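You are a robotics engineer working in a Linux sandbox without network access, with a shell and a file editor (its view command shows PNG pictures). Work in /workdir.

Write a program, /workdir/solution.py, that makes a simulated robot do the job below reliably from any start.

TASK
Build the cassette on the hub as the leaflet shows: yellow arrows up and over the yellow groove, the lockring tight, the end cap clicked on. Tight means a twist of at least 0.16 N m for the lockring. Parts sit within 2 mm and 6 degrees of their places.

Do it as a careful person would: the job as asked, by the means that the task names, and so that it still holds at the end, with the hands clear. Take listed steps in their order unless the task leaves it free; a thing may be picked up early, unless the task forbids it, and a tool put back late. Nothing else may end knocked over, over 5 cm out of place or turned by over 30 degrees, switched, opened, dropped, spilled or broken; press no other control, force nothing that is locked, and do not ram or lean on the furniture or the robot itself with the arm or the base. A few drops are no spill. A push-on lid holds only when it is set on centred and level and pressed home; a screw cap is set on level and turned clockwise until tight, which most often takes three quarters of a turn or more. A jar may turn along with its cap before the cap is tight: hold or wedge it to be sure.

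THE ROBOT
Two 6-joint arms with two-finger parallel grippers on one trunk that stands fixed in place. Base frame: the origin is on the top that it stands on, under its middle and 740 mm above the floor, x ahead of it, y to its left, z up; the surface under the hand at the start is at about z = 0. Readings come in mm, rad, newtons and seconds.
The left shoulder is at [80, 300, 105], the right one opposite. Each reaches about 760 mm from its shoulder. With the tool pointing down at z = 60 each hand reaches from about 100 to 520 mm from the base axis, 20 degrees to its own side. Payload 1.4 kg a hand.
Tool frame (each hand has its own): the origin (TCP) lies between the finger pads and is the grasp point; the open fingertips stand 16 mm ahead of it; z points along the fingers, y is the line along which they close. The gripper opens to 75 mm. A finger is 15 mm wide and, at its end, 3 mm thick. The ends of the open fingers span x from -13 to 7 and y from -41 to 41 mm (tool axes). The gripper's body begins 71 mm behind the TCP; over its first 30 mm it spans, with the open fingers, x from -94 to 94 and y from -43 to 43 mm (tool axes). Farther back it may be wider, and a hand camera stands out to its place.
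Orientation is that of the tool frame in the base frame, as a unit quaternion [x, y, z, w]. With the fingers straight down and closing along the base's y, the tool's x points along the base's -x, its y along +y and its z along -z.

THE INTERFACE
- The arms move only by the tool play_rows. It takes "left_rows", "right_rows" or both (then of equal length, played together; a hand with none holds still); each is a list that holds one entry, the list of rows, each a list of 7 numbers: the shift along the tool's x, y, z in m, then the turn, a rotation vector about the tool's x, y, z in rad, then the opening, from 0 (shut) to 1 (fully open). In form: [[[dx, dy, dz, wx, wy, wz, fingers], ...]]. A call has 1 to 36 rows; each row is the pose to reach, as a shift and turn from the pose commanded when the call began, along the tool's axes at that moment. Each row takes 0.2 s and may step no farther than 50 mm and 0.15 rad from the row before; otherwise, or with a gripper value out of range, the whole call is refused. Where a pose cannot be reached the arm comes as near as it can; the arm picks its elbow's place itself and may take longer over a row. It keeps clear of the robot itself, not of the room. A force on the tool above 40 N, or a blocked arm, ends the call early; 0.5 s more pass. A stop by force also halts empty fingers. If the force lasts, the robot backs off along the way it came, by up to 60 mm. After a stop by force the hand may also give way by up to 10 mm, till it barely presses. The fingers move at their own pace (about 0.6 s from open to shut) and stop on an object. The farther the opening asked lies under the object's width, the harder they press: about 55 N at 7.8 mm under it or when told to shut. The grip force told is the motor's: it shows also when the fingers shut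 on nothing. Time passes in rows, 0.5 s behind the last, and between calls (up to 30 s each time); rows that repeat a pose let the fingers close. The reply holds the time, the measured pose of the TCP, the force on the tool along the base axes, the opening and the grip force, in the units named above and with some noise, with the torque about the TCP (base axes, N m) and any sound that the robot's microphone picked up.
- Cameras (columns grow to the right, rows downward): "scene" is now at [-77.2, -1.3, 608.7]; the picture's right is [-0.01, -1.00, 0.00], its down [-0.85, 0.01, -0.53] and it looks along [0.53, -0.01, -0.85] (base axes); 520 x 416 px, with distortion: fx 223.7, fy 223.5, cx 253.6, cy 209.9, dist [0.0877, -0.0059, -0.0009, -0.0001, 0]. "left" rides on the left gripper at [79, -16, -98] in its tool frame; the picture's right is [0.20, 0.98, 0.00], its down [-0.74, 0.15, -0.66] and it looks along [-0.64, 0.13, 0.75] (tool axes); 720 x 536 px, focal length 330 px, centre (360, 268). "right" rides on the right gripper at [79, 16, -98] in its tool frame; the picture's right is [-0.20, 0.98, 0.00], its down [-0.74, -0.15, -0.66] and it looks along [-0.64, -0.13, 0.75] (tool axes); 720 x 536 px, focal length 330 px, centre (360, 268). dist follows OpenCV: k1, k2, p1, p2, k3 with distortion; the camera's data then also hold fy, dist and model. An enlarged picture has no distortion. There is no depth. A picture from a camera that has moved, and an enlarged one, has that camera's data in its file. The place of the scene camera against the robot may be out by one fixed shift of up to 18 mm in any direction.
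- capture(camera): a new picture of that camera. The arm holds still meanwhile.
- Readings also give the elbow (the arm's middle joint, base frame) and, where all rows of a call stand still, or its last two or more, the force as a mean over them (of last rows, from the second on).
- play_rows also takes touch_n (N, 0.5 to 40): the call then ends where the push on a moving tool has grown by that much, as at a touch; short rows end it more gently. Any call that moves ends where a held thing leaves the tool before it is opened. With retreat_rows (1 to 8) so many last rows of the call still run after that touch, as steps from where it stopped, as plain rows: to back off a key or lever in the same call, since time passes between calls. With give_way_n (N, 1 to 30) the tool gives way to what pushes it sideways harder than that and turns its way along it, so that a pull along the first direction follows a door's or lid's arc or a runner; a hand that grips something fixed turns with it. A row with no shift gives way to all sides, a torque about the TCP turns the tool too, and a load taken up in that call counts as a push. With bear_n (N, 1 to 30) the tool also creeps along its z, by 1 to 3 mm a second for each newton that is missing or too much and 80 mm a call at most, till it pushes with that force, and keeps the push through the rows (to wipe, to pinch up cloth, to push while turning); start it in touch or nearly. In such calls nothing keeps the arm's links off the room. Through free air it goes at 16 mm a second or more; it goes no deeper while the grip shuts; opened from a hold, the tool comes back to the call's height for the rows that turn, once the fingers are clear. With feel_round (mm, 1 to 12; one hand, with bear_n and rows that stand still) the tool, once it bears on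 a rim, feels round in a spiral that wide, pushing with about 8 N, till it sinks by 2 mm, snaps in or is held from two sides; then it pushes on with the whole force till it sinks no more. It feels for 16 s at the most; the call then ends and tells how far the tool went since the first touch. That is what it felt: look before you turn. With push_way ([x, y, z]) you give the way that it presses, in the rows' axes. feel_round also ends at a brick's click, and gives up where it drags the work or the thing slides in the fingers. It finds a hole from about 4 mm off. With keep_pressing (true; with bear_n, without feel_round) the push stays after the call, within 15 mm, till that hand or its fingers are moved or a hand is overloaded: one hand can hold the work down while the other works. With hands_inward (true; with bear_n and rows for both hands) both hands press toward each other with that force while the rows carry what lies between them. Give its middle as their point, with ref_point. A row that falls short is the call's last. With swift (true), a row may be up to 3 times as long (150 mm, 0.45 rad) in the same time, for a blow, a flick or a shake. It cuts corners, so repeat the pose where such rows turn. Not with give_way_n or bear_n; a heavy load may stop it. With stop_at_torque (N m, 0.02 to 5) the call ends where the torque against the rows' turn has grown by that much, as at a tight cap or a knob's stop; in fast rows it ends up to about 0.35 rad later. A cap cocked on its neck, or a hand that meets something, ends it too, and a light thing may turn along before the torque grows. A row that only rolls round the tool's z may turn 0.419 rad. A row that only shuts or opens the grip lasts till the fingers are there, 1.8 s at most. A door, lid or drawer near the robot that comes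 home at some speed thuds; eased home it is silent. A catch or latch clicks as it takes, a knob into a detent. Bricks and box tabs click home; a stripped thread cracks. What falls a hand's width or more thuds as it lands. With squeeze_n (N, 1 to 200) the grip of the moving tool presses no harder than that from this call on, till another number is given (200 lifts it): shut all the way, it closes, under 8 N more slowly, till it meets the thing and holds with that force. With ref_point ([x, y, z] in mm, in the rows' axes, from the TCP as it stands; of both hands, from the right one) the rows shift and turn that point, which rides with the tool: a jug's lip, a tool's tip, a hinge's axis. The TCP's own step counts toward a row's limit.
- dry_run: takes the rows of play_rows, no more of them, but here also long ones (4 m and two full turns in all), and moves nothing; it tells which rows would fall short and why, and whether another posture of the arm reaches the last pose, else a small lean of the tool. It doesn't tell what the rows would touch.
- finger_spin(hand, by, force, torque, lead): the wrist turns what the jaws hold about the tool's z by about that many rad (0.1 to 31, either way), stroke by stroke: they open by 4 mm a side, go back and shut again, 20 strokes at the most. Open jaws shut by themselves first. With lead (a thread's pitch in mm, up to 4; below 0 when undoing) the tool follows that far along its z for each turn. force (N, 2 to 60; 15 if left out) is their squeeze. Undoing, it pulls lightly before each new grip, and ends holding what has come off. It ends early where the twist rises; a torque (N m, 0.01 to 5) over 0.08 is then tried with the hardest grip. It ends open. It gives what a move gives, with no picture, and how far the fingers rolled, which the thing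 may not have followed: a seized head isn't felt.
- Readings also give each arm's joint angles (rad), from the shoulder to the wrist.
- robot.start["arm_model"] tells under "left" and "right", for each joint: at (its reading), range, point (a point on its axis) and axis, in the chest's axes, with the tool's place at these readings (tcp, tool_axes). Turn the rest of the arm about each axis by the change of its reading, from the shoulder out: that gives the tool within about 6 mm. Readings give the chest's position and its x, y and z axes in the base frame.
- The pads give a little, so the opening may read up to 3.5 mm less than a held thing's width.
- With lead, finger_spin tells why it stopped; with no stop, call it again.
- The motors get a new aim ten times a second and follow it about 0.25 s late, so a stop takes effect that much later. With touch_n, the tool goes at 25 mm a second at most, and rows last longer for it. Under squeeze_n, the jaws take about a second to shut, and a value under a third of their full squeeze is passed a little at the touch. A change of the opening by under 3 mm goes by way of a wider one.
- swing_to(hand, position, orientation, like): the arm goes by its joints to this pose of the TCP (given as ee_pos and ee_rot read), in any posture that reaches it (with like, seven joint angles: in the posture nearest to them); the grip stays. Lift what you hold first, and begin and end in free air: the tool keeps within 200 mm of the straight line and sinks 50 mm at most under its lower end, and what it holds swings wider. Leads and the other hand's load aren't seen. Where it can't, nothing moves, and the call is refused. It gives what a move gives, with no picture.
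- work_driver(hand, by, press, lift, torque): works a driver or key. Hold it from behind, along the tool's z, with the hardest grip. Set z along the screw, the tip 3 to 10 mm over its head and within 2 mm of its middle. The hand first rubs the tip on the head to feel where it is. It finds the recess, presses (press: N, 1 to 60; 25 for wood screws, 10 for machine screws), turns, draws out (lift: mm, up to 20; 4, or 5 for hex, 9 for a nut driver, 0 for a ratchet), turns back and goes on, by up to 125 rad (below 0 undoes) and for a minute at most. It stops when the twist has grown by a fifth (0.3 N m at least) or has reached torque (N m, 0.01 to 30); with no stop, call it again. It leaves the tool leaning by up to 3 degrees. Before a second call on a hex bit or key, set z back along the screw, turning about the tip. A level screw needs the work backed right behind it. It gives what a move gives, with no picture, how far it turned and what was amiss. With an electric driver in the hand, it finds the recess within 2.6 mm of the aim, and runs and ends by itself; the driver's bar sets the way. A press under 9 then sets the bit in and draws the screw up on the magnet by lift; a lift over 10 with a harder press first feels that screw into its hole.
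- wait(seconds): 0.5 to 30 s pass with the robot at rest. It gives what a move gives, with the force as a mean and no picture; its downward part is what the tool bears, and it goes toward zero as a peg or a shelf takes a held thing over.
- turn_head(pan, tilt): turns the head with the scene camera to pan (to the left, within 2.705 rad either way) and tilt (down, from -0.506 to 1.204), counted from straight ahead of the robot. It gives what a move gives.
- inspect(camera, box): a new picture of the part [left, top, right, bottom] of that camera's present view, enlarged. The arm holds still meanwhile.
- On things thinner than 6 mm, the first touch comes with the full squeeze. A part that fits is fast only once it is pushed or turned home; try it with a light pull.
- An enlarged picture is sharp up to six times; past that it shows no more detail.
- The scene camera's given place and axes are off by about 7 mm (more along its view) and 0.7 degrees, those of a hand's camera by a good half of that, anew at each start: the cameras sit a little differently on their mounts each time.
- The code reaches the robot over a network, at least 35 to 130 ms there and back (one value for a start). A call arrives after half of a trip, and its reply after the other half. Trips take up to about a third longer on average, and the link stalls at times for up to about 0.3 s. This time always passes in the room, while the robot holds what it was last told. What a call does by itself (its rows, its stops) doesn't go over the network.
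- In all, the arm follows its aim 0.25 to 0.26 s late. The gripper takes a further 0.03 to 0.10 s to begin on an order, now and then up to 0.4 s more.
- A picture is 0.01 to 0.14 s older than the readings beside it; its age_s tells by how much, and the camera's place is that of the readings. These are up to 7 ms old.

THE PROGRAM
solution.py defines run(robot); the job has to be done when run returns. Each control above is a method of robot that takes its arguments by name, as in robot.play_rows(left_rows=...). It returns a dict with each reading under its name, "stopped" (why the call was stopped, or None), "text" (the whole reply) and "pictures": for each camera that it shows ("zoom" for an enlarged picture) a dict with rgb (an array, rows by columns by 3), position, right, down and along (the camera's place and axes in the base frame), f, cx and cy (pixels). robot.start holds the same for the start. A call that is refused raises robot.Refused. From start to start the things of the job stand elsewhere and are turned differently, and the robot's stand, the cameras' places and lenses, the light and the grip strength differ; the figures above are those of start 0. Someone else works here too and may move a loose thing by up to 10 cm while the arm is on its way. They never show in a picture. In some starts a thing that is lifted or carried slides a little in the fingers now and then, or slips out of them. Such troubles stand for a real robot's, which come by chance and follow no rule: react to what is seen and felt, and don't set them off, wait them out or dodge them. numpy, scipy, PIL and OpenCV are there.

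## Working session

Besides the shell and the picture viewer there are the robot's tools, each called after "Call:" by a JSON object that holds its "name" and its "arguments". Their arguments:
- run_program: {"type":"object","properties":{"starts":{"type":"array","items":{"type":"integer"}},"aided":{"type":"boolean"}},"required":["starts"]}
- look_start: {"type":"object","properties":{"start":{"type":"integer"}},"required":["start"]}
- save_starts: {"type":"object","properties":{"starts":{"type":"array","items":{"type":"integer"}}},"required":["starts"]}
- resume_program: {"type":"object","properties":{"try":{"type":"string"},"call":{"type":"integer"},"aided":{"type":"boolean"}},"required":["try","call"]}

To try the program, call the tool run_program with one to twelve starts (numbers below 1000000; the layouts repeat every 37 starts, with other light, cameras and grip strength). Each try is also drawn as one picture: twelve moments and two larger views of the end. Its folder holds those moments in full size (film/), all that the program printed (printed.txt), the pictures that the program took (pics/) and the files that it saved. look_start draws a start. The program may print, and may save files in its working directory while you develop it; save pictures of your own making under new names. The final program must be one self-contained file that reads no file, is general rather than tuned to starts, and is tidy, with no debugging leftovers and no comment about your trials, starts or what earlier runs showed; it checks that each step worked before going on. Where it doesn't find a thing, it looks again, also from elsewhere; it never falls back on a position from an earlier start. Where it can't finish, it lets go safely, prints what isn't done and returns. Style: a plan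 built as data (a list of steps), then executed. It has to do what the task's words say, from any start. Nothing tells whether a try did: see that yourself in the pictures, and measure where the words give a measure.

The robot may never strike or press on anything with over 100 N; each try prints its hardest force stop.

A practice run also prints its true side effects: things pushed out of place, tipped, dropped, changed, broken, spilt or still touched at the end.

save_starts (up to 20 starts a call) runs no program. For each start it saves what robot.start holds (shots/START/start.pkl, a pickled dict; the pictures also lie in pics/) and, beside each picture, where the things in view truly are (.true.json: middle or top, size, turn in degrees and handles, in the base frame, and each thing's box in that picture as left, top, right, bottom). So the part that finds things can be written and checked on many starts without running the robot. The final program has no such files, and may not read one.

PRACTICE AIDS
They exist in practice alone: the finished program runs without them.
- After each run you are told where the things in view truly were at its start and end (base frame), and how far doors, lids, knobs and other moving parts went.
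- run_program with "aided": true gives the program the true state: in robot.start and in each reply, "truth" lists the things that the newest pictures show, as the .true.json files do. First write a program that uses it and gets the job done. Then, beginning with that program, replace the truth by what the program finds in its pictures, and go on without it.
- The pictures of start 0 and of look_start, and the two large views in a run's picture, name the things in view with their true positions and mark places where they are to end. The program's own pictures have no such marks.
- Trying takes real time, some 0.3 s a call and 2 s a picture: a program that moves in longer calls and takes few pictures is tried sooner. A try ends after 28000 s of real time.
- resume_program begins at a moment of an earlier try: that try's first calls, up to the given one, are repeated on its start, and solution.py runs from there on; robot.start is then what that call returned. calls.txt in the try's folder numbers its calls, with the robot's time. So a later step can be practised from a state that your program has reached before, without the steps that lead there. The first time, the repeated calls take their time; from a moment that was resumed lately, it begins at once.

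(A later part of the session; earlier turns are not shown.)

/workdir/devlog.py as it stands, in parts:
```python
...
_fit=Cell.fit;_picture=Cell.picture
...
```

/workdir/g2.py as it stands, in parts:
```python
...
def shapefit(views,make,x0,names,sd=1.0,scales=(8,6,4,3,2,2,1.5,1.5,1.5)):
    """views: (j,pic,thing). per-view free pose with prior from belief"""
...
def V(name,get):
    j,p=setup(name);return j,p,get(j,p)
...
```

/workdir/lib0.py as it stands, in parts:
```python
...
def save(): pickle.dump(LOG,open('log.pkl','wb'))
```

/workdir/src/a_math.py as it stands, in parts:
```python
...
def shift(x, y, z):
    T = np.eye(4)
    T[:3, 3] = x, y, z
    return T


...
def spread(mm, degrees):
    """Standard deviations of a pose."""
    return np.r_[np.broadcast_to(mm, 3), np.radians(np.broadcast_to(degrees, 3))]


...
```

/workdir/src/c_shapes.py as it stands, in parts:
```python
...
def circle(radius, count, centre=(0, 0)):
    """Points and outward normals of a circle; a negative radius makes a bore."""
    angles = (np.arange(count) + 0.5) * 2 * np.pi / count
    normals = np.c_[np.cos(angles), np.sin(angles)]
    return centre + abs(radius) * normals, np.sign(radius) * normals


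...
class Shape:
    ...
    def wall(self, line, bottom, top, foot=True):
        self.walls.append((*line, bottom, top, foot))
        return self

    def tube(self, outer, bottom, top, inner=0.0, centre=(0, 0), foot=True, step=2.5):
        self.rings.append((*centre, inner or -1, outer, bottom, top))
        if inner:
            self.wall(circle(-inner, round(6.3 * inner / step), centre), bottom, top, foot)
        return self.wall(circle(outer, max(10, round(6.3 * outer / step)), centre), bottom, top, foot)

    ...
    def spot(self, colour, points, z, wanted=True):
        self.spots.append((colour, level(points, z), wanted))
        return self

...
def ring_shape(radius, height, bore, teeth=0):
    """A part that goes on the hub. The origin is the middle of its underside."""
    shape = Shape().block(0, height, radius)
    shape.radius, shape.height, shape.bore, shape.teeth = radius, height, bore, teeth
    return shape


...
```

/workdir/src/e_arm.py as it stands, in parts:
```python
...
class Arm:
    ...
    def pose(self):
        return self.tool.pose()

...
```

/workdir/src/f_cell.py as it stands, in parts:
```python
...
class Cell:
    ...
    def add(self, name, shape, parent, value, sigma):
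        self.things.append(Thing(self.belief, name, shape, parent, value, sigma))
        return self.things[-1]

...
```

```bash
cd /workdir && cat src/g_survey.py devlog.py build.py load.py g1.py g2.py x2.py
```

```text
# -------------------------------------------------------------------------------------- survey

PARKED = np.array([-1.9, 0.15, 1.35, 0.85, 1.57, 0])
ON_TRAY = {"14": ((-24, 35), 148), "13": ((-96, 105), 171), "12": ((-24, -105), 194), "11": ((-96, -35), 217)}
SPACER_POSTS = [(-24, 105), (48, 105), (-96, 35), (-24, -35), (48, -35), (-96, -105), (48, -105)]


class Survey(Cell):
    """Finds the fixtures and calibrates the arms on them."""

    def open_view(self):
        """Lifts both hands, calibrates their cameras on the fingers and turns the arms aside."""
        for arm in self.arms:
            raised = np.r_[arm.tool.q[0], -0.35, 1.35, 1.15, 1.57, 0]
            if not arm.follow([np.r_[arm.tool.q[0], -0.2, arm.tool.q[2:]], raised], FULL_OPENING):
                raise Trouble(f"the {arm.name} arm cannot be raised")
            for stop in (np.r_[PARKED[0], raised[1:]], PARKED):
                tips = apply(arm.pose(), (0, 0, -8))
                self.fit([self.picture(arm.camera, tips, 42)], [arm.fingers], {arm.fingers: 0.5})
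                if not arm.follow([stop]):
                    raise Trouble(f"the {arm.name} arm cannot be turned aside")
            if arm.camera.doubt(arm.tool)[2] > 1.5:
                raise Trouble(f"the {arm.name} camera does not see its fingers")

    def locate(self, picture, name, shape, xs, ys, yaws, tilt=0.0, sigma=(8, 2)):
        places = grid(xs, ys, yaws)
        poses = rz(places[:, 2]) @ ry(tilt)
        poses[:, :2, 3] = places[:, :2]
        scores = np.concatenate([self.scan(picture, shape, part) for part in np.array_split(poses, 1 + len(poses) // 4000)])
        if scores.max() < 0.12:
            raise Trouble(f"the {name} is not in sight")
        base = Node(self.belief, self.table, poses[scores.argmax()] @ ry(-tilt), spread((sigma[0] * 2, sigma[0] * 2, 0.15), (0, 0, sigma[1] * 2)))
        return self.add(name, shape, base, ry(tilt), spread(0, 0))

    def find_fixtures(self):
        for pan in (None, 0.0, -0.7, 0.7):
            if pan is not None:
                self.robot.turn_head(pan=pan, tilt=0.95)
            try:
                self.stand = self.locate(self.picture(self.scene), "hub", stand_shape(),
                                         np.arange(100, 620, 6), np.arange(-700, 700, 6), [0])
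                break
            except Trouble:
                continue
        else:
            raise Trouble("the hub is not in sight")
        x, y = self.stand.pose()[:2, 3]
        self.hub = self.add("freehub", freehub_shape(), self.stand, shift(0, 0, TOP), spread(0.3, (0.05, 0.05, 0.3)))
        self.robot.turn_head(pan=float(np.arctan2(y, x + 60)), tilt=float(np.arctan2(560, np.hypot(x + 100, y))))
        span, yaws = np.arange(-60, 61, 4), np.arange(-12, 13, 3)
        pictures = [self.picture(self.scene, (x + dx, y + dy, z), radius)
                    for dx, dy, z, radius in ((0, -170, 20, 260), (0, 170, 20, 230), (230, 0, 130, 350))]
        self.tray = self.locate(pictures[0], "tray", tray_shape(), x + span, y - 220 + span, yaws)
        self.rack = self.locate(pictures[1], "rack", rack_shape(), x + span, y + 220 + span, yaws)
        self.leaflet = self.locate(pictures[2], "leaflet", leaflet_shape(), x + 170 + 2 * span, y + 2.5 * span,
                                   1.5 * yaws, LEAN - 90)
        self.fixtures = [self.stand, self.hub, self.tray, self.rack]
        self.lay_out()
        for picture, things in zip(pictures, ([self.tray], [self.rack], [self.leaflet])):
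            self.fit([picture], [self.stand, self.hub] + things)

    def lay_out(self):
        """Expects the parts in their holders, and keeps the arms off the neighbours' work."""
        self.parts = {}
        for teeth, (x, y) in SLOTS.items():
            shape = sprocket_shape(teeth)
            place = shift(x + SHEET / 2, y, 8.2 + shape.radius) @ ry(-90)
            self.parts[str(teeth)] = self.add(f"{teeth}-tooth sprocket", shape, self.rack, place, spread((0.5, 1, 0.7), (0.3, 1, 2)))
        lying = spread((0.7, 0.7, 0.1), (0.1, 0.1, 3))
        for key, (post, yaw) in ON_TRAY.items():
            shape = sprocket_shape(int(key), SPACER if int(key) < 13 else 0)
            self.parts[key] = self.add(f"{key}-tooth sprocket", shape, self.tray, shift(*post, 24) @ rz(yaw), lying)
        for k, post in enumerate(SPACER_POSTS, 1):
            self.parts[f"s{k}"] = self.add(f"spacer {k}", spacer_shape(), self.tray, shift(*post, 24), lying * [1, 1, 1, 1, 1, 0])
        for plate, way, gap in ((self.rack, 1, 150), (self.tray, -1, 330)):
            shape = Shape().block(0, 135, centre=(200, way * (gap + 400)), half=(290, 400))
            shape.block(0, 330, centre=(400, way * (gap + 460)), half=(220, 400))
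            self.add("next work place", shape, plate, np.eye(4), spread(0, 0))

    def calibrate(self):
        """Looks at the fixtures with each hand from several sides."""
        for arm in self.arms:
            plate = self.tray if arm is self.right else self.rack
            views = [(self.stand, 260, (-0.4, -0.4, 1)), (plate, 260, (-0.5, 0.1, 1)), (self.hub, 190, (-0.1, -0.7, 1)),
                     (self.hub, 190, (-0.6, 0.1, 1))]
            good = 0
            for thing, distance, way in views:
                point = apply(thing.pose(), (0, 0, 70 if thing is self.stand else 0))
                try:
                    arm.travel(self.viewpoint(arm, point, distance, np.multiply(way, (1, arm.side, 1))))
                except Trouble:
                    continue
                good += self.fit([self.picture(arm.camera)], self.fixtures, {thing: 0.35})
                if thing is self.hub:
                    self.fit([self.picture(arm.camera, apply(thing.pose(), (0, 0, -15)), 40)], [self.hub, self.stand], {thing: 0.35})
            if good < 2:
                raise Trouble(f"the {arm.name} camera does not make out the fixtures")
            arm.travel(np.r_[-0.6, PARKED[1:]])
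import pickle,os,time,sys
from PIL import Image
np.set_printoptions(precision=2,suppress=True,linewidth=190)
class Spy:
    def __init__(s,r,n=0): s.r=r;s.start=r.start;s.n=n;s.Refused=r.Refused;s.log=[];s.pics=[]
    def __getattr__(s,k):
        def f(**a):
            s.n+=1;t=time.time();rep=getattr(s.r,k)(**a)
            s.log.append((s.n,k,a,{x:v for x,v in rep.items() if x!='pictures'},time.time()-t))
            for p in rep.get('pictures',{}).values(): s.lastpic=(s.n,p)
            if rep.get('stopped'): note('STOPPED',k,rep['stopped'])
            if k!='inspect':
                for l in rep['text'].split('\n'):
                    if (':' not in l[:24] and 'allow a turn' not in l) or 'sound' in l or 'heard' in l: note('  text:',l[:300])
            return rep
        return f
SPY=None;LOGF=None;QUIET=True
def note(*a):
    global LOGF
    if LOGF is None: LOGF=open('dev.txt','w')
    print(SPY.n if SPY else '',*a,file=LOGF,flush=True)
class Pk(pickle.Pickler):
    def persistent_id(s,o):
        if isinstance(o,Spy): return 'ROBOT'
        if isinstance(o,type) and globals().get(o.__name__) is o and o.__module__==Spy.__module__: return o.__name__
        if isinstance(o,Picture): return 'PIC'
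class Un(pickle.Unpickler):
    def persistent_load(s,k): return SPY if k=='ROBOT' else None if k=='PIC' else globals()[k]
def dump(o,f):
    with open(f,'wb') as h: Pk(h).dump(o)
def undump(f): return Un(open(f,'rb')).load()
def overlay(pic,things,hidden):
    im=pic.rgb.copy()
    for t in things:
        s=Sight(pic,t,hidden)
        for u,v in pic.pixels(apply(s.view(),s.points)): cv2.circle(im,(int((u-.5)*16),int((v-.5)*16)),18,(0,255,0),-1,cv2.LINE_AA,4)
    return im
_fit=Cell.fit;_picture=Cell.picture
def picture(self,*a,**k):
    p=_picture(self,*a,**k);p.n=SPY.n;p.data={x:v for x,v in SPY.lastpic[1].items() if x!='rgb'};os.makedirs('raw',exist_ok=True);cv2.imwrite(f'raw/{p.n:04d}.png',p.rgb[...,::-1],[cv2.IMWRITE_PNG_COMPRESSION,1]);return p
def fit(self,pictures,things,least=None):
    t=time.time();os.makedirs('fit',exist_ok=True);tag=f'fit/{pictures[-1].n:04d}'
    while os.path.exists(tag+'.pkl'): tag+='b'
    dump((self,[(p.n,p.data,p.camera) for p in pictures],things,least),tag+'.pkl')
    cam=pictures[0].camera;before=[inv(cam.pose())@x.pose() for x in things]
    ok=_fit(self,pictures,things,least)
    note('fit',[p.camera.name+'x%.1f'%(p.focal/p.camera.focal) for p in pictures],'OK' if ok else 'REJECTED',' '.join('%s q%.2f d%.1f/%.1f'%(x.name[:9],self.quality[x],norm(offset(b,inv(cam.pose())@x.pose())[:3]),np.degrees(norm(offset(b,inv(cam.pose())@x.pose())[3:]))) for x,b in zip(things,before) if self.quality[x]),'t%.1f'%(time.time()-t))
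    Image.fromarray(np.hstack([cv2.resize(overlay(p,things,self.hidden),(720,536)) for p in pictures])).save(tag+'.jpg',quality=88)
    return ok
Cell.fit=fit;Cell.picture=picture
def spy(robot,n=0):
    global SPY
    SPY=Spy(robot,n);return SPY
def finish(): pickle.dump(SPY.log,open('calls.pkl','wb'))
def status(j):
    for a in j.arms: note(a.name,'off',np.degrees(a.tool.value[:6]),'sag',np.degrees(a.tool.value[6:12]),'rest',np.degrees(a.tool.value[12:]),'sd',np.degrees(np.sqrt(np.diag(j.belief.cover)[a.tool.rows][:6])))
    for t in j.fixtures+[j.leaflet]: note(t.name,t.pose()[:3,3],np.degrees(offset(np.eye(4),t.pose())[3:]))
def resumed(robot):
    f=open('/workdir/resume.txt').read().split()[0];spy(robot,int(f.split('ck')[-1].split('.')[0]));j=undump('/workdir/runs/'+f)
    if 'Job' in globals(): j.__class__=Job
    if 'reshape' in globals(): reshape(j)
    return j
def loadpic(run,n,d,cam):
    d=dict(d);d['rgb']=np.array(Image.open(f'/workdir/runs/{run}/raw/{n:04d}.png').convert('RGB'));p=Picture(d,cam);p.n=n;p.data=d;return p
def loadfit(run,tag):
    j,ps,th,least=undump(f'/workdir/runs/{run}/fit/{tag}.pkl');return j,[loadpic(run,*p) for p in ps],th,least
import sys,glob
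s=''.join(open(f).read() for f in sorted(glob.glob('/workdir/src/*.py')))
for f in sys.argv[1:]: s+='\n\n'+open(f).read()
open('/workdir/solution.py','w').write(s)
import glob
for _f in sorted(glob.glob('/workdir/src/*.py'))+['/workdir/devlog.py']: exec(compile(open(_f).read(),_f,'exec'))
exec(open('load.py').read())
RUN='015_start0'
S={s[0]:s for s in pickle.load(open(f'runs/{RUN}/S.pkl','rb'))}
def setup(name):
    _,n,d,T=S[name];j,ps,th,_=loadfit(RUN,f'{n-1:04d}');_fit(j,ps,th);return j,loadpic(RUN,n,d,ps[0].camera)
def polar(p,T,z,r0,r1,a0,a1,k=30,w=1800):
    A,R=np.meshgrid(np.linspace(a0,a1,w),np.arange(r1,r0,-1/k));P=np.stack([R*np.cos(np.radians(A)),R*np.sin(np.radians(A)),0*R+z],-1)
    uv=(p.project(apply(T,P.reshape(-1,3)))-.5).reshape(*R.shape,2).astype(np.float32);im=cv2.remap(p.rgb,uv,None,cv2.INTER_CUBIC)
    for r in range(int(r0)+1,int(r1)+1): y=int((r1-r)*k);im[y,::6]=(0,255,0);cv2.putText(im,str(r),(0,y),0,.4,(0,255,255))
    for a in range(a0,a1,10 if a1-a0>100 else 2): x=int((a-a0)/(a1-a0)*(w-1));im[::6,x]=(0,255,0);cv2.putText(im,str(a),(x,12),0,.35,(0,255,255))
    return im
if __name__=='__main__':
  ims=[]
  j,p=setup('hubtop');_fit(j,[p],[j.hub]);ims.append(polar(p,j.hub.pose()@rz(180),-.5,13.5,19,-180,180));ims.append(polar(p,j.hub.pose(),12,5,10,-180,180,20))
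  for nm,k in(('14top','14'),('12top','12')):
    j,p=setup(nm);t=j.parts[k];_fit(j,[p],[t,j.tray]);print(j.quality[t],offset(np.eye(4),t.value),np.degrees(np.arctan2(t.value[1,0],t.value[0,0])),pitch_radius(int(k)))
    ims.append(polar(p,t.pose(),t.shape.height,13.5,19,-180,180));ims.append(polar(p,t.pose(),t.shape.height,t.shape.radius-7,t.shape.radius+1.2,-40,40,35))
  Image.fromarray(np.vstack(ims)).save('pics/m.png')
from g1 import *
from g1 import _fit
import g1
def shapefit(views,make,x0,names,sd=1.0,scales=(8,6,4,3,2,2,1.5,1.5,1.5)):
    """views: (j,pic,thing). per-view free pose with prior from belief"""
    x=np.array(x0,float);n=len(x);V=len(views);slips=np.zeros((V,6))
    for sc in scales:
        H=np.zeros((n+6*V,)*2);b=np.zeros(n+6*V);Q=[]
        for v,(j,p,t) in enumerate(views):
            t.shape=make(x);s=Sight(p,t,j.hidden);s.slip=slips[v];view=s.view();uv=p.pixels(apply(view,s.points))
            miss,w=p.match(uv,s.normals,sc);Q.append(w.mean());G=np.zeros((len(uv),n+6*V));G[:,n+6*v:n+6*v+6]=np.einsum('ni,nij->nj',s.normals,p.flow(view,s.points))
            for k in range(n):
                t.shape=make(x+1e-4*np.eye(n)[k]);s2=Sight(p,t,j.hidden)
                i=norm(s.points[:,None]-s2.points).argmin(1);d=s2.points[i]-s.points;d[norm(d)>.01]=0
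                G[:,k]=((p.pixels(apply(view,s.points+d))-uv)*s.normals).sum(1)/1e-4
            t.shape=make(x);w=w/sc**2;H+=G.T@(G*w[:,None]);b+=G.T@(w*miss)
            A=t.against(p.camera);W=np.linalg.inv(A@j.belief.cover@A.T+np.diag(spread(.1,.1)**2));r=slice(n+6*v,n+6*v+6);H[r,r]+=W;b[r]-=W@slips[v]
        H[:n,:n]+=np.eye(n)/sd**2;b[:n]-=(x-x0)/sd**2
        d=np.linalg.solve(H,b);x+=d[:n];slips+=d[n:].reshape(-1,6)
    print(dict(zip(names.split(),x.round(2).tolist())),'sd',np.sqrt(np.diag(np.linalg.inv(H))[:n]),'q',np.array(Q));print(np.c_[slips[:,:3],np.degrees(slips[:,3:])])
    ims=[]
    for v,(j,p,t) in enumerate(views): t.shape=make(x);t.nudge(slips[v]);ims.append(overlay(p,[t],j.hidden))
    return ims
def V(name,get):
    j,p=setup(name);return j,p,get(j,p)
if __name__=='__main__':
  ims=[]
  def hub(x):
    s=Shape().tube(x[0],-5,x[1],foot=False,step=1.5).tube(x[2],x[1],x[3],foot=False,step=1.5).wall(circle(x[4],30),x[3],x[5],foot=False).wall(circle(-x[6],54),-5,0,foot=False)
    ribs = np.array([(14.3, 30.7)] + [(angle - 10.7, angle + 10.7) for angle in range(60, 320, 40)] + [(329.3, 345.7)]) + 180
    s.wall(arcs(x[7],ribs),-36,x[8],foot=False);s.rings.append((0, 0, 15.0, 17.2, -36.2, -0.5));return s
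  def gh(j,p): j.hub.shape=freehub_shape();_fit(j,[p],[j.hub]);return j.hub
  ims+=shapefit([V('hubtop',gh),V('hubside',gh)],hub,[9.43,3,7.4,11.2,6.5,12,15.05,17.4,-.85],'cr cz sr sz tr tz ir rr rz',.4,(4,3,2,2,1.5,1.5))
  def gp(k):
    def f(j,p): t=j.parts[k];t.shape=spacer_shape() if k[0]=='s' else sprocket_shape(int(k),SPACER if int(k)<13 else 0);_fit(j,[p],[t,j.tray] if int(k.replace('s',''))<15 else [t]);print(k,j.quality[t],t.value[:3,3]);return t
    return f
  ims+=shapefit([V('s3side',gp('s3'))],lambda x:Shape().tube(x[0],0,x[1],inner=x[2],step=2),[21.3,2.35,17.65],'r h b',.3)
  def spk(N):
    def f(x):
        global SHEET
        g1.SHEET=x[0];return sprocket_shape(N,x[1])
    return f
  ims+=shapefit([V('12top',gp('12')),V('12side',gp('12'))],spk(12),[1.6,2.35],'sheet collar',.3)
  for k in('19','25'): ims+=shapefit([V(k,gp(k))],spk(int(k)),[1.6,0],'sheet collar',.3)
  def loose(sh,P):
    def f(j,p): t=j.add('x',sh,j.table,shift(*P,0),spread((6,6,.1),(.1,.1,0)));_fit(j,[p],[t]);print(j.quality[t],t.pose()[:3,3]);return t
    return f
  ims+=shapefit([V(n,loose(lockring_shape(),(524,-292))) for n in('ring','ring2')],lambda x:Shape().tube(x[0],x[1],x[2],inner=x[3],step=2).tube(x[4],0,x[1],step=2),[18,5,12,10.2,14.7],'r z0 z1 bore stub',1,(14,12,10,8,6,4,3,2,2,1.5))
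  ims+=shapefit([V(n,loose(cap_shape(),(209,-26))) for n in('cap','cap2')],lambda x:Shape().tube(x[0],0,x[1],inner=x[2],step=1.3),[9.5,16,6],'r h bore',1,(14,12,10,8,6,4,3,2,2,1.5))
  ims+=[0*ims[0]]*(12-len(ims))
  Image.fromarray(np.vstack([np.hstack(ims[k:k+3]) for k in(0,3)])).save('pics/m.png');Image.fromarray(np.vstack([np.hstack(ims[k:k+3]) for k in(6,9)])).save('pics/m2.png')
def run(robot):
    j=resumed(robot);A=j.right;L=j.left;S=[]
    def shot(arm,name,p,dist,way,rs,fx):
        try: arm.travel(j.viewpoint(arm,np.array(p,float),dist,way,play=10))
        except Trouble as e: note(name,e);return
        j.fit([j.picture(arm.camera)],j.fixtures)
        for r in rs:
            pic=j.picture(arm.camera,p,r);S.append((name,pic.n,pic.data,arm.camera.pose()));note(name,pic.n,arm.camera.pose()[:3,3]-p)
    try:
        P=lambda k:j.parts[k].pose()[:3,3]
        shot(A,'hubtop',j.hub.pose()[:3,3],140,(0,0,1),[20],0)
        shot(A,'hubside',j.hub.pose()[:3,3],130,(-1,-.3,.35),[20],0)
        shot(A,'14top',P('14'),150,(0,0,1),[33],0)
        shot(A,'12top',P('12'),150,(0,0,1),[30],0)
        shot(A,'12side',P('12'),160,(-.3,-1,.4),[25],0)
        shot(A,'11side',P('11'),160,(-1,0,.45),[25],0)
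        shot(A,'s3side',P('s3'),160,(-1,0,.45),[25],0)
        shot(A,'ring',(528.0, -293.0, 6.0),170,(-.3,0,1),[40],0)
        shot(A,'ring2',(528.0, -293.0, 6.0),170,(-.5,-1,.6),[40],0)
        shot(A,'cap',(217.0, -23.0, 6.0),150,(0,-.3,1),[30],0)
        shot(A,'cap2',(217.0, -23.0, 6.0),160,(0,-1,.6),[30],0)
        shot(L,'19',P('19'),150,(-1,0,.7),[45],0)
        shot(L,'25',P('25'),170,(-1,0,.9),[55],0)
        status(j);dump(j,f'ck{SPY.n}.pkl')
    finally: finish();pickle.dump(S,open('S.pkl','wb'))
```

```bash
cd /workdir && sed -i 's/def polar(p,T/def unwrap(p,T/; s/append(polar(/append(unwrap(/g' g1.py && time python g2.py
```

```text
{'cr': 9.45, 'cz': 3.04, 'sr': 7.41, 'sz': 11.09, 'tr': 6.35, 'tz': 12.08, 'ir': 15.0, 'rr': 17.11, 'rz': -0.61} sd [0.02 0.04 0.02 0.06 0.02 0.08 0.02 0.03 0.04] q [0.92 0.6 ]
[[-0.01  0.01  0.02 -0.   -0.07 -0.01]
 [ 0.03  0.02 -0.02  0.09 -0.05 -0.02]]
s3 0.5410769233184618 [-96.43  34.94  23.95]
{'r': 21.37, 'h': 2.23, 'b': 17.65} sd [0.05 0.05 0.04] q [0.57]
[[ 0.03 -0.    0.04  0.02 -0.03  0.  ]]
12 0.6278451241666505 [ -23.91 -105.09   24.04]
12 0.6001368021255664 [ -24.06 -105.47   24.  ]
{'sheet': 1.51, 'collar': 2.4} sd [0.04 0.11] q [0.67 0.52]
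[[ 0.    0.    0.05  0.03 -0.02  0.  ]
 [ 0.01 -0.01 -0.02  0.02  0.01  0.01]]
19 0.4296549736492578 [-53.83  58.6   48.37]
{'sheet': 1.74, 'collar': -0.17} sd [0.11 0.18] q [0.49]
[[-0.1   0.01 -0.13  0.03  0.01 -0.01]]
25 0.5235609909989813 [56.75 58.2  60.33]
{'sheet': 1.58, 'collar': 0.08} sd [0.1  0.16] q [0.57]
[[-0.1   0.01 -0.04  0.02  0.02  0.  ]]
0.21674497327860906 [ 518.37 -293.87   -0.17]
0.19604249044069413 [ 518.06 -293.43   -0.23]
{'r': 18.53, 'z0': 4.96, 'z1': 12.22, 'bore': 11.11, 'stub': 13.88} sd [0.07 0.17 0.14 0.07 0.24] q [0.26 0.25]
[[ 0.25 -0.06  0.25  0.   -0.07  0.05]
 [ 0.07 -0.83  0.42  0.08 -0.13  0.  ]]
0.4882860481512208 [207.78 -25.96   0.33]
0.5678332466428403 [208.43 -26.28   1.15]
{'r': 9.45, 'h': 15.85, 'bore': 6.14} sd [0.03 0.1  0.03] q [0.5  0.52]
[[ 0.07 -0.02  0.16 -0.13  0.02  0.  ]
 [-0.06  0.28  0.03  0.04  0.    0.  ]]
real	0m17.782s
user	0m18.062s
sys	0m0.327s
```

View /workdir/pics/m.png

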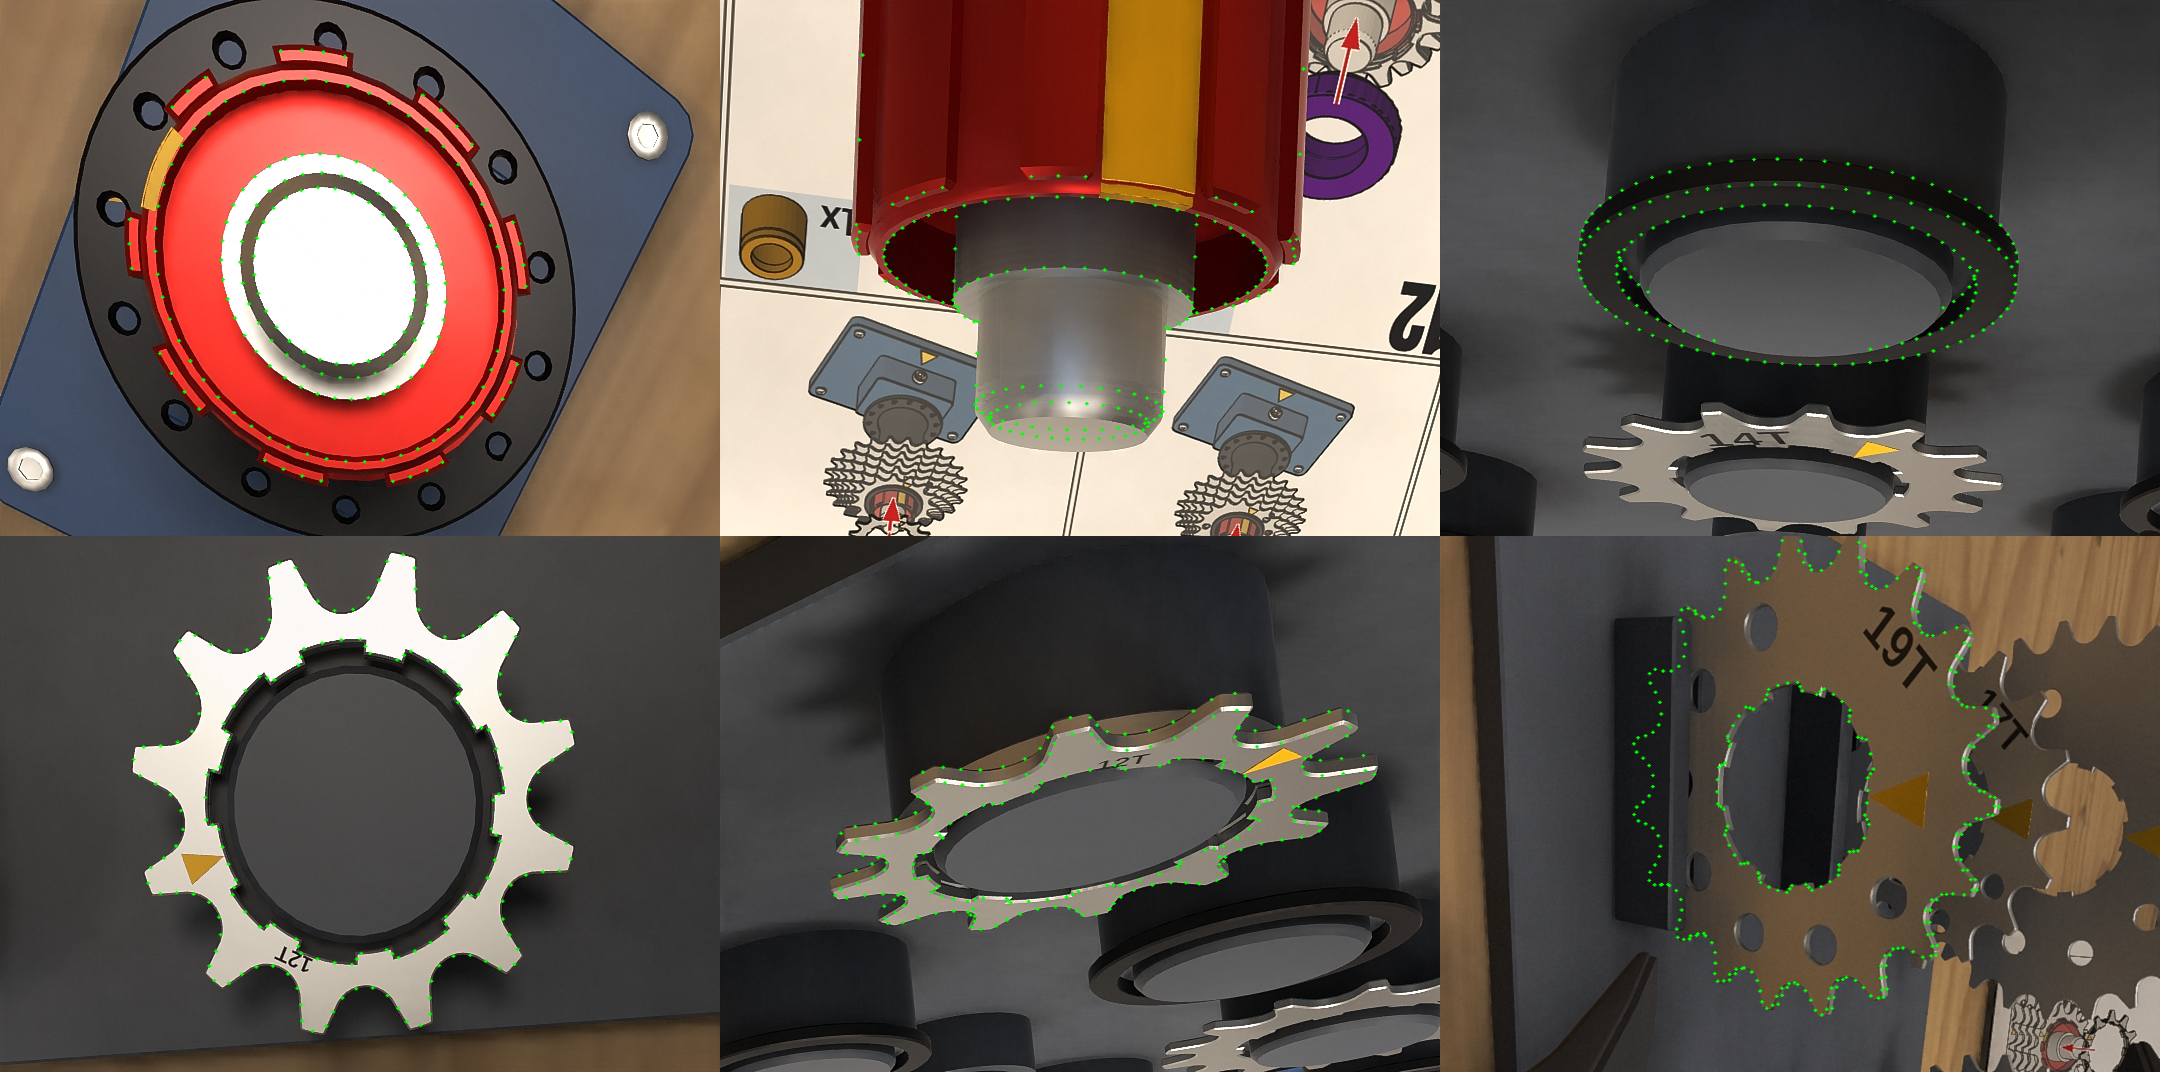

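View /workdir/pics/m2.png

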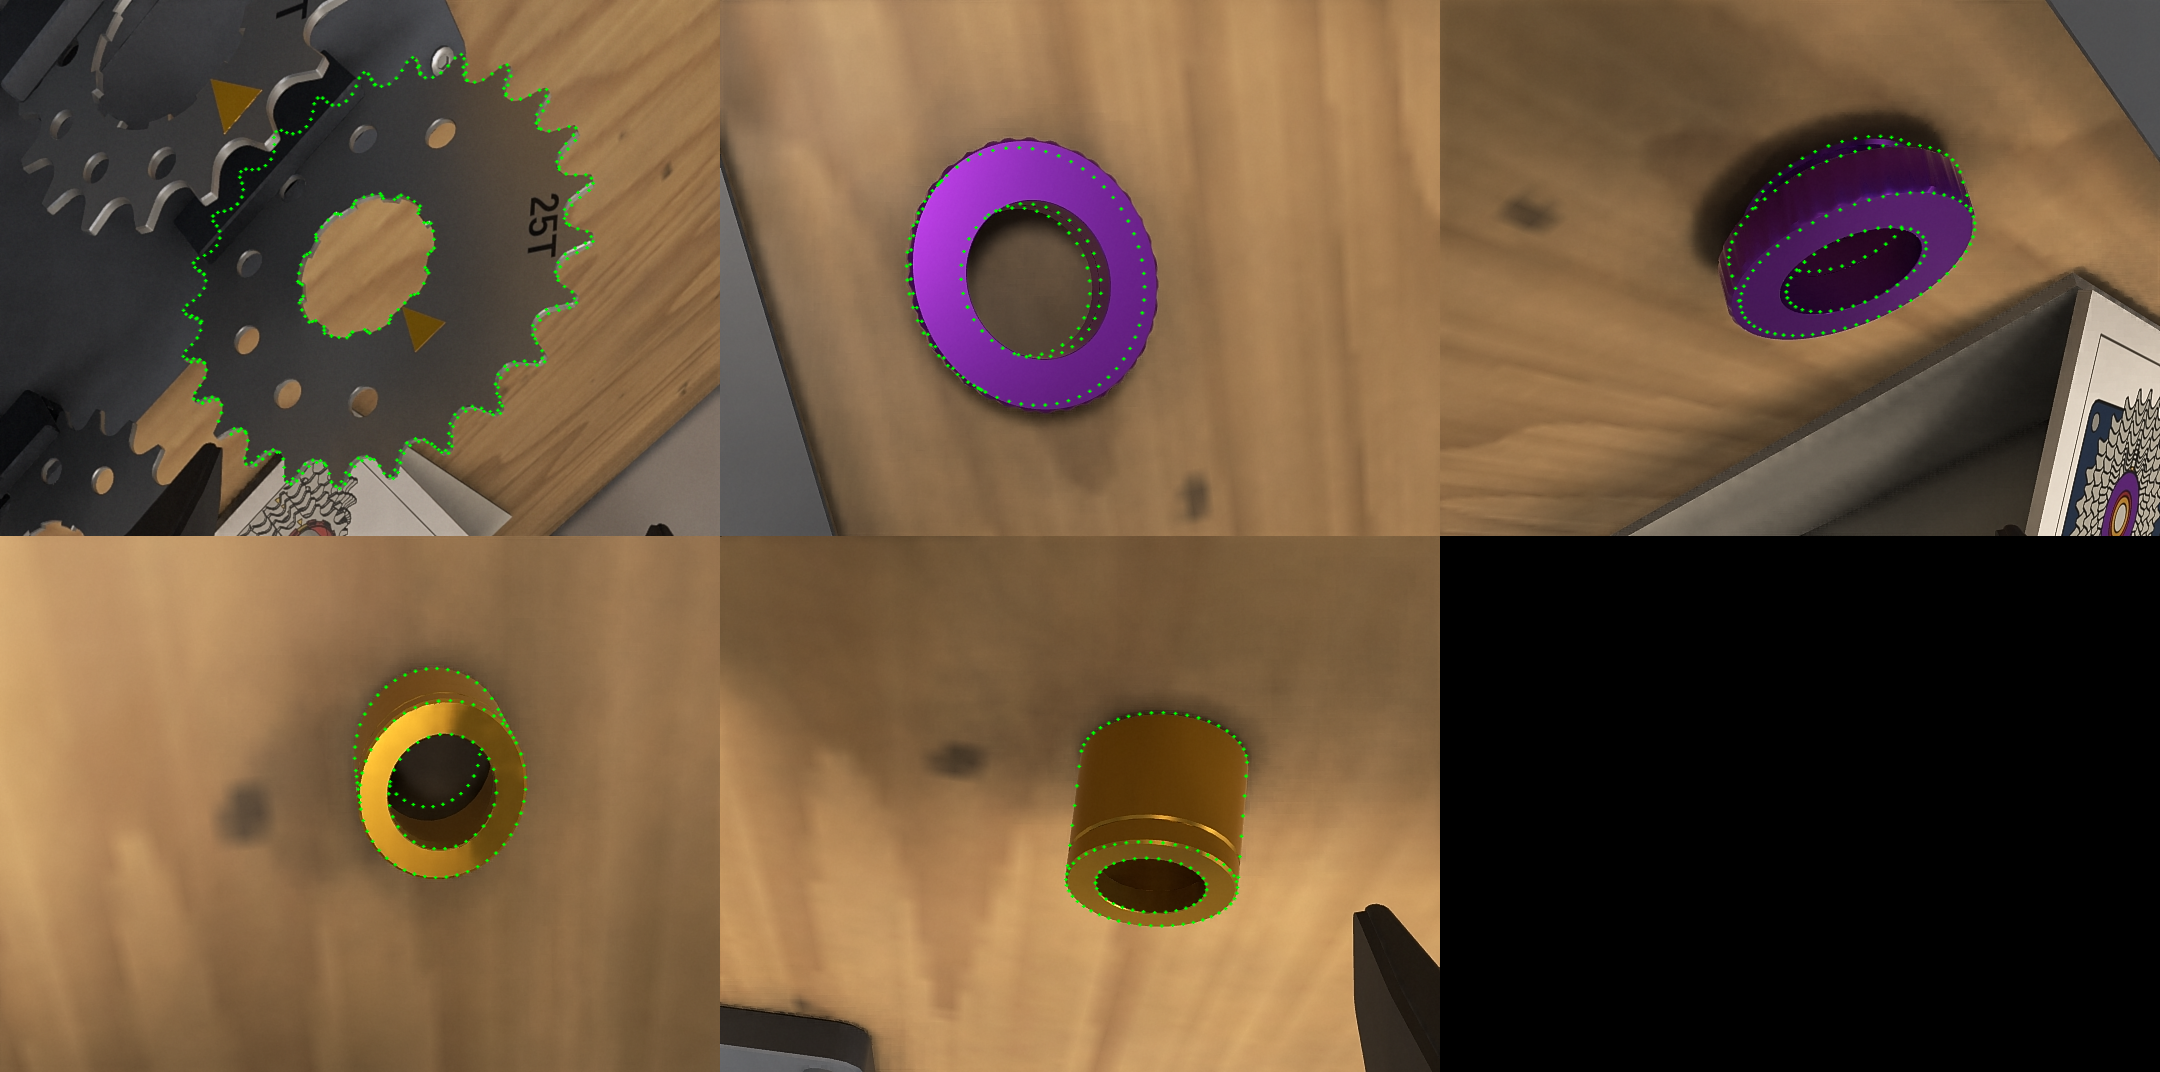

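```bash
cd /workdir && cat > g3.py <<'E'
from g2 import *
from g2 import _fit
def mk(x): 
    s=ring_shape(x[0],x[2],x[3]).tube(x[0],x[1],x[2],inner=0,step=2,foot=False).wall(circle(-x[3],36),0,x[2]).tube(x[4],0,x[1],step=2)
    s.rings=[(0,0,x[3],x[0],x[1],x[2]),(0,0,x[3],x[4],0,x[1])]
    return s.spot("purple", circle(15, 24)[0], 12).spot("purple", circle(25, 24)[0], 11, False)
x0=[19.6,4,12,11.2,14.7]
def loose(sh,P):
    def f(j,p): t=j.add('x',sh,j.table,shift(*P,0),spread((6,6,.1),(.1,.1,0)));_fit(j,[p],[t]);print(j.quality[t],t.pose()[:3,3]);return t
    return f
ims=shapefit([V(n,loose(mk(x0),(519,-293))) for n in('ring','ring2')],mk,x0,'r z0 z1 bore stub',1,(8,6,4,3,2,2,1.5))
Image.fromarray(np.hstack([cv2.resize(np.clip((i[90:450,150:600]/255)**.6*255,0,255).astype('uint8'),None,fx=2,fy=2) for i in ims])).save('pics/m.png')
E
sed -i 's/^from g1 import _fit/from g1 import _fit/' g2.py; python g3.py
```

```text
0.408237159096119 [ 519.95 -294.24   -0.13]
0.4837423843822233 [ 519.59 -293.45   -0.28]
{'r': 19.39, 'z0': 4.0, 'z1': 12.04, 'bore': 11.47, 'stub': 14.54} sd [0.04 1.   0.11 0.04 0.18] q [0.75 0.74]
[[-0.17 -0.03  0.1  -0.1  -0.03  0.03]
 [-0.02  0.15 -0.06 -0.04 -0.09  0.01]]
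```

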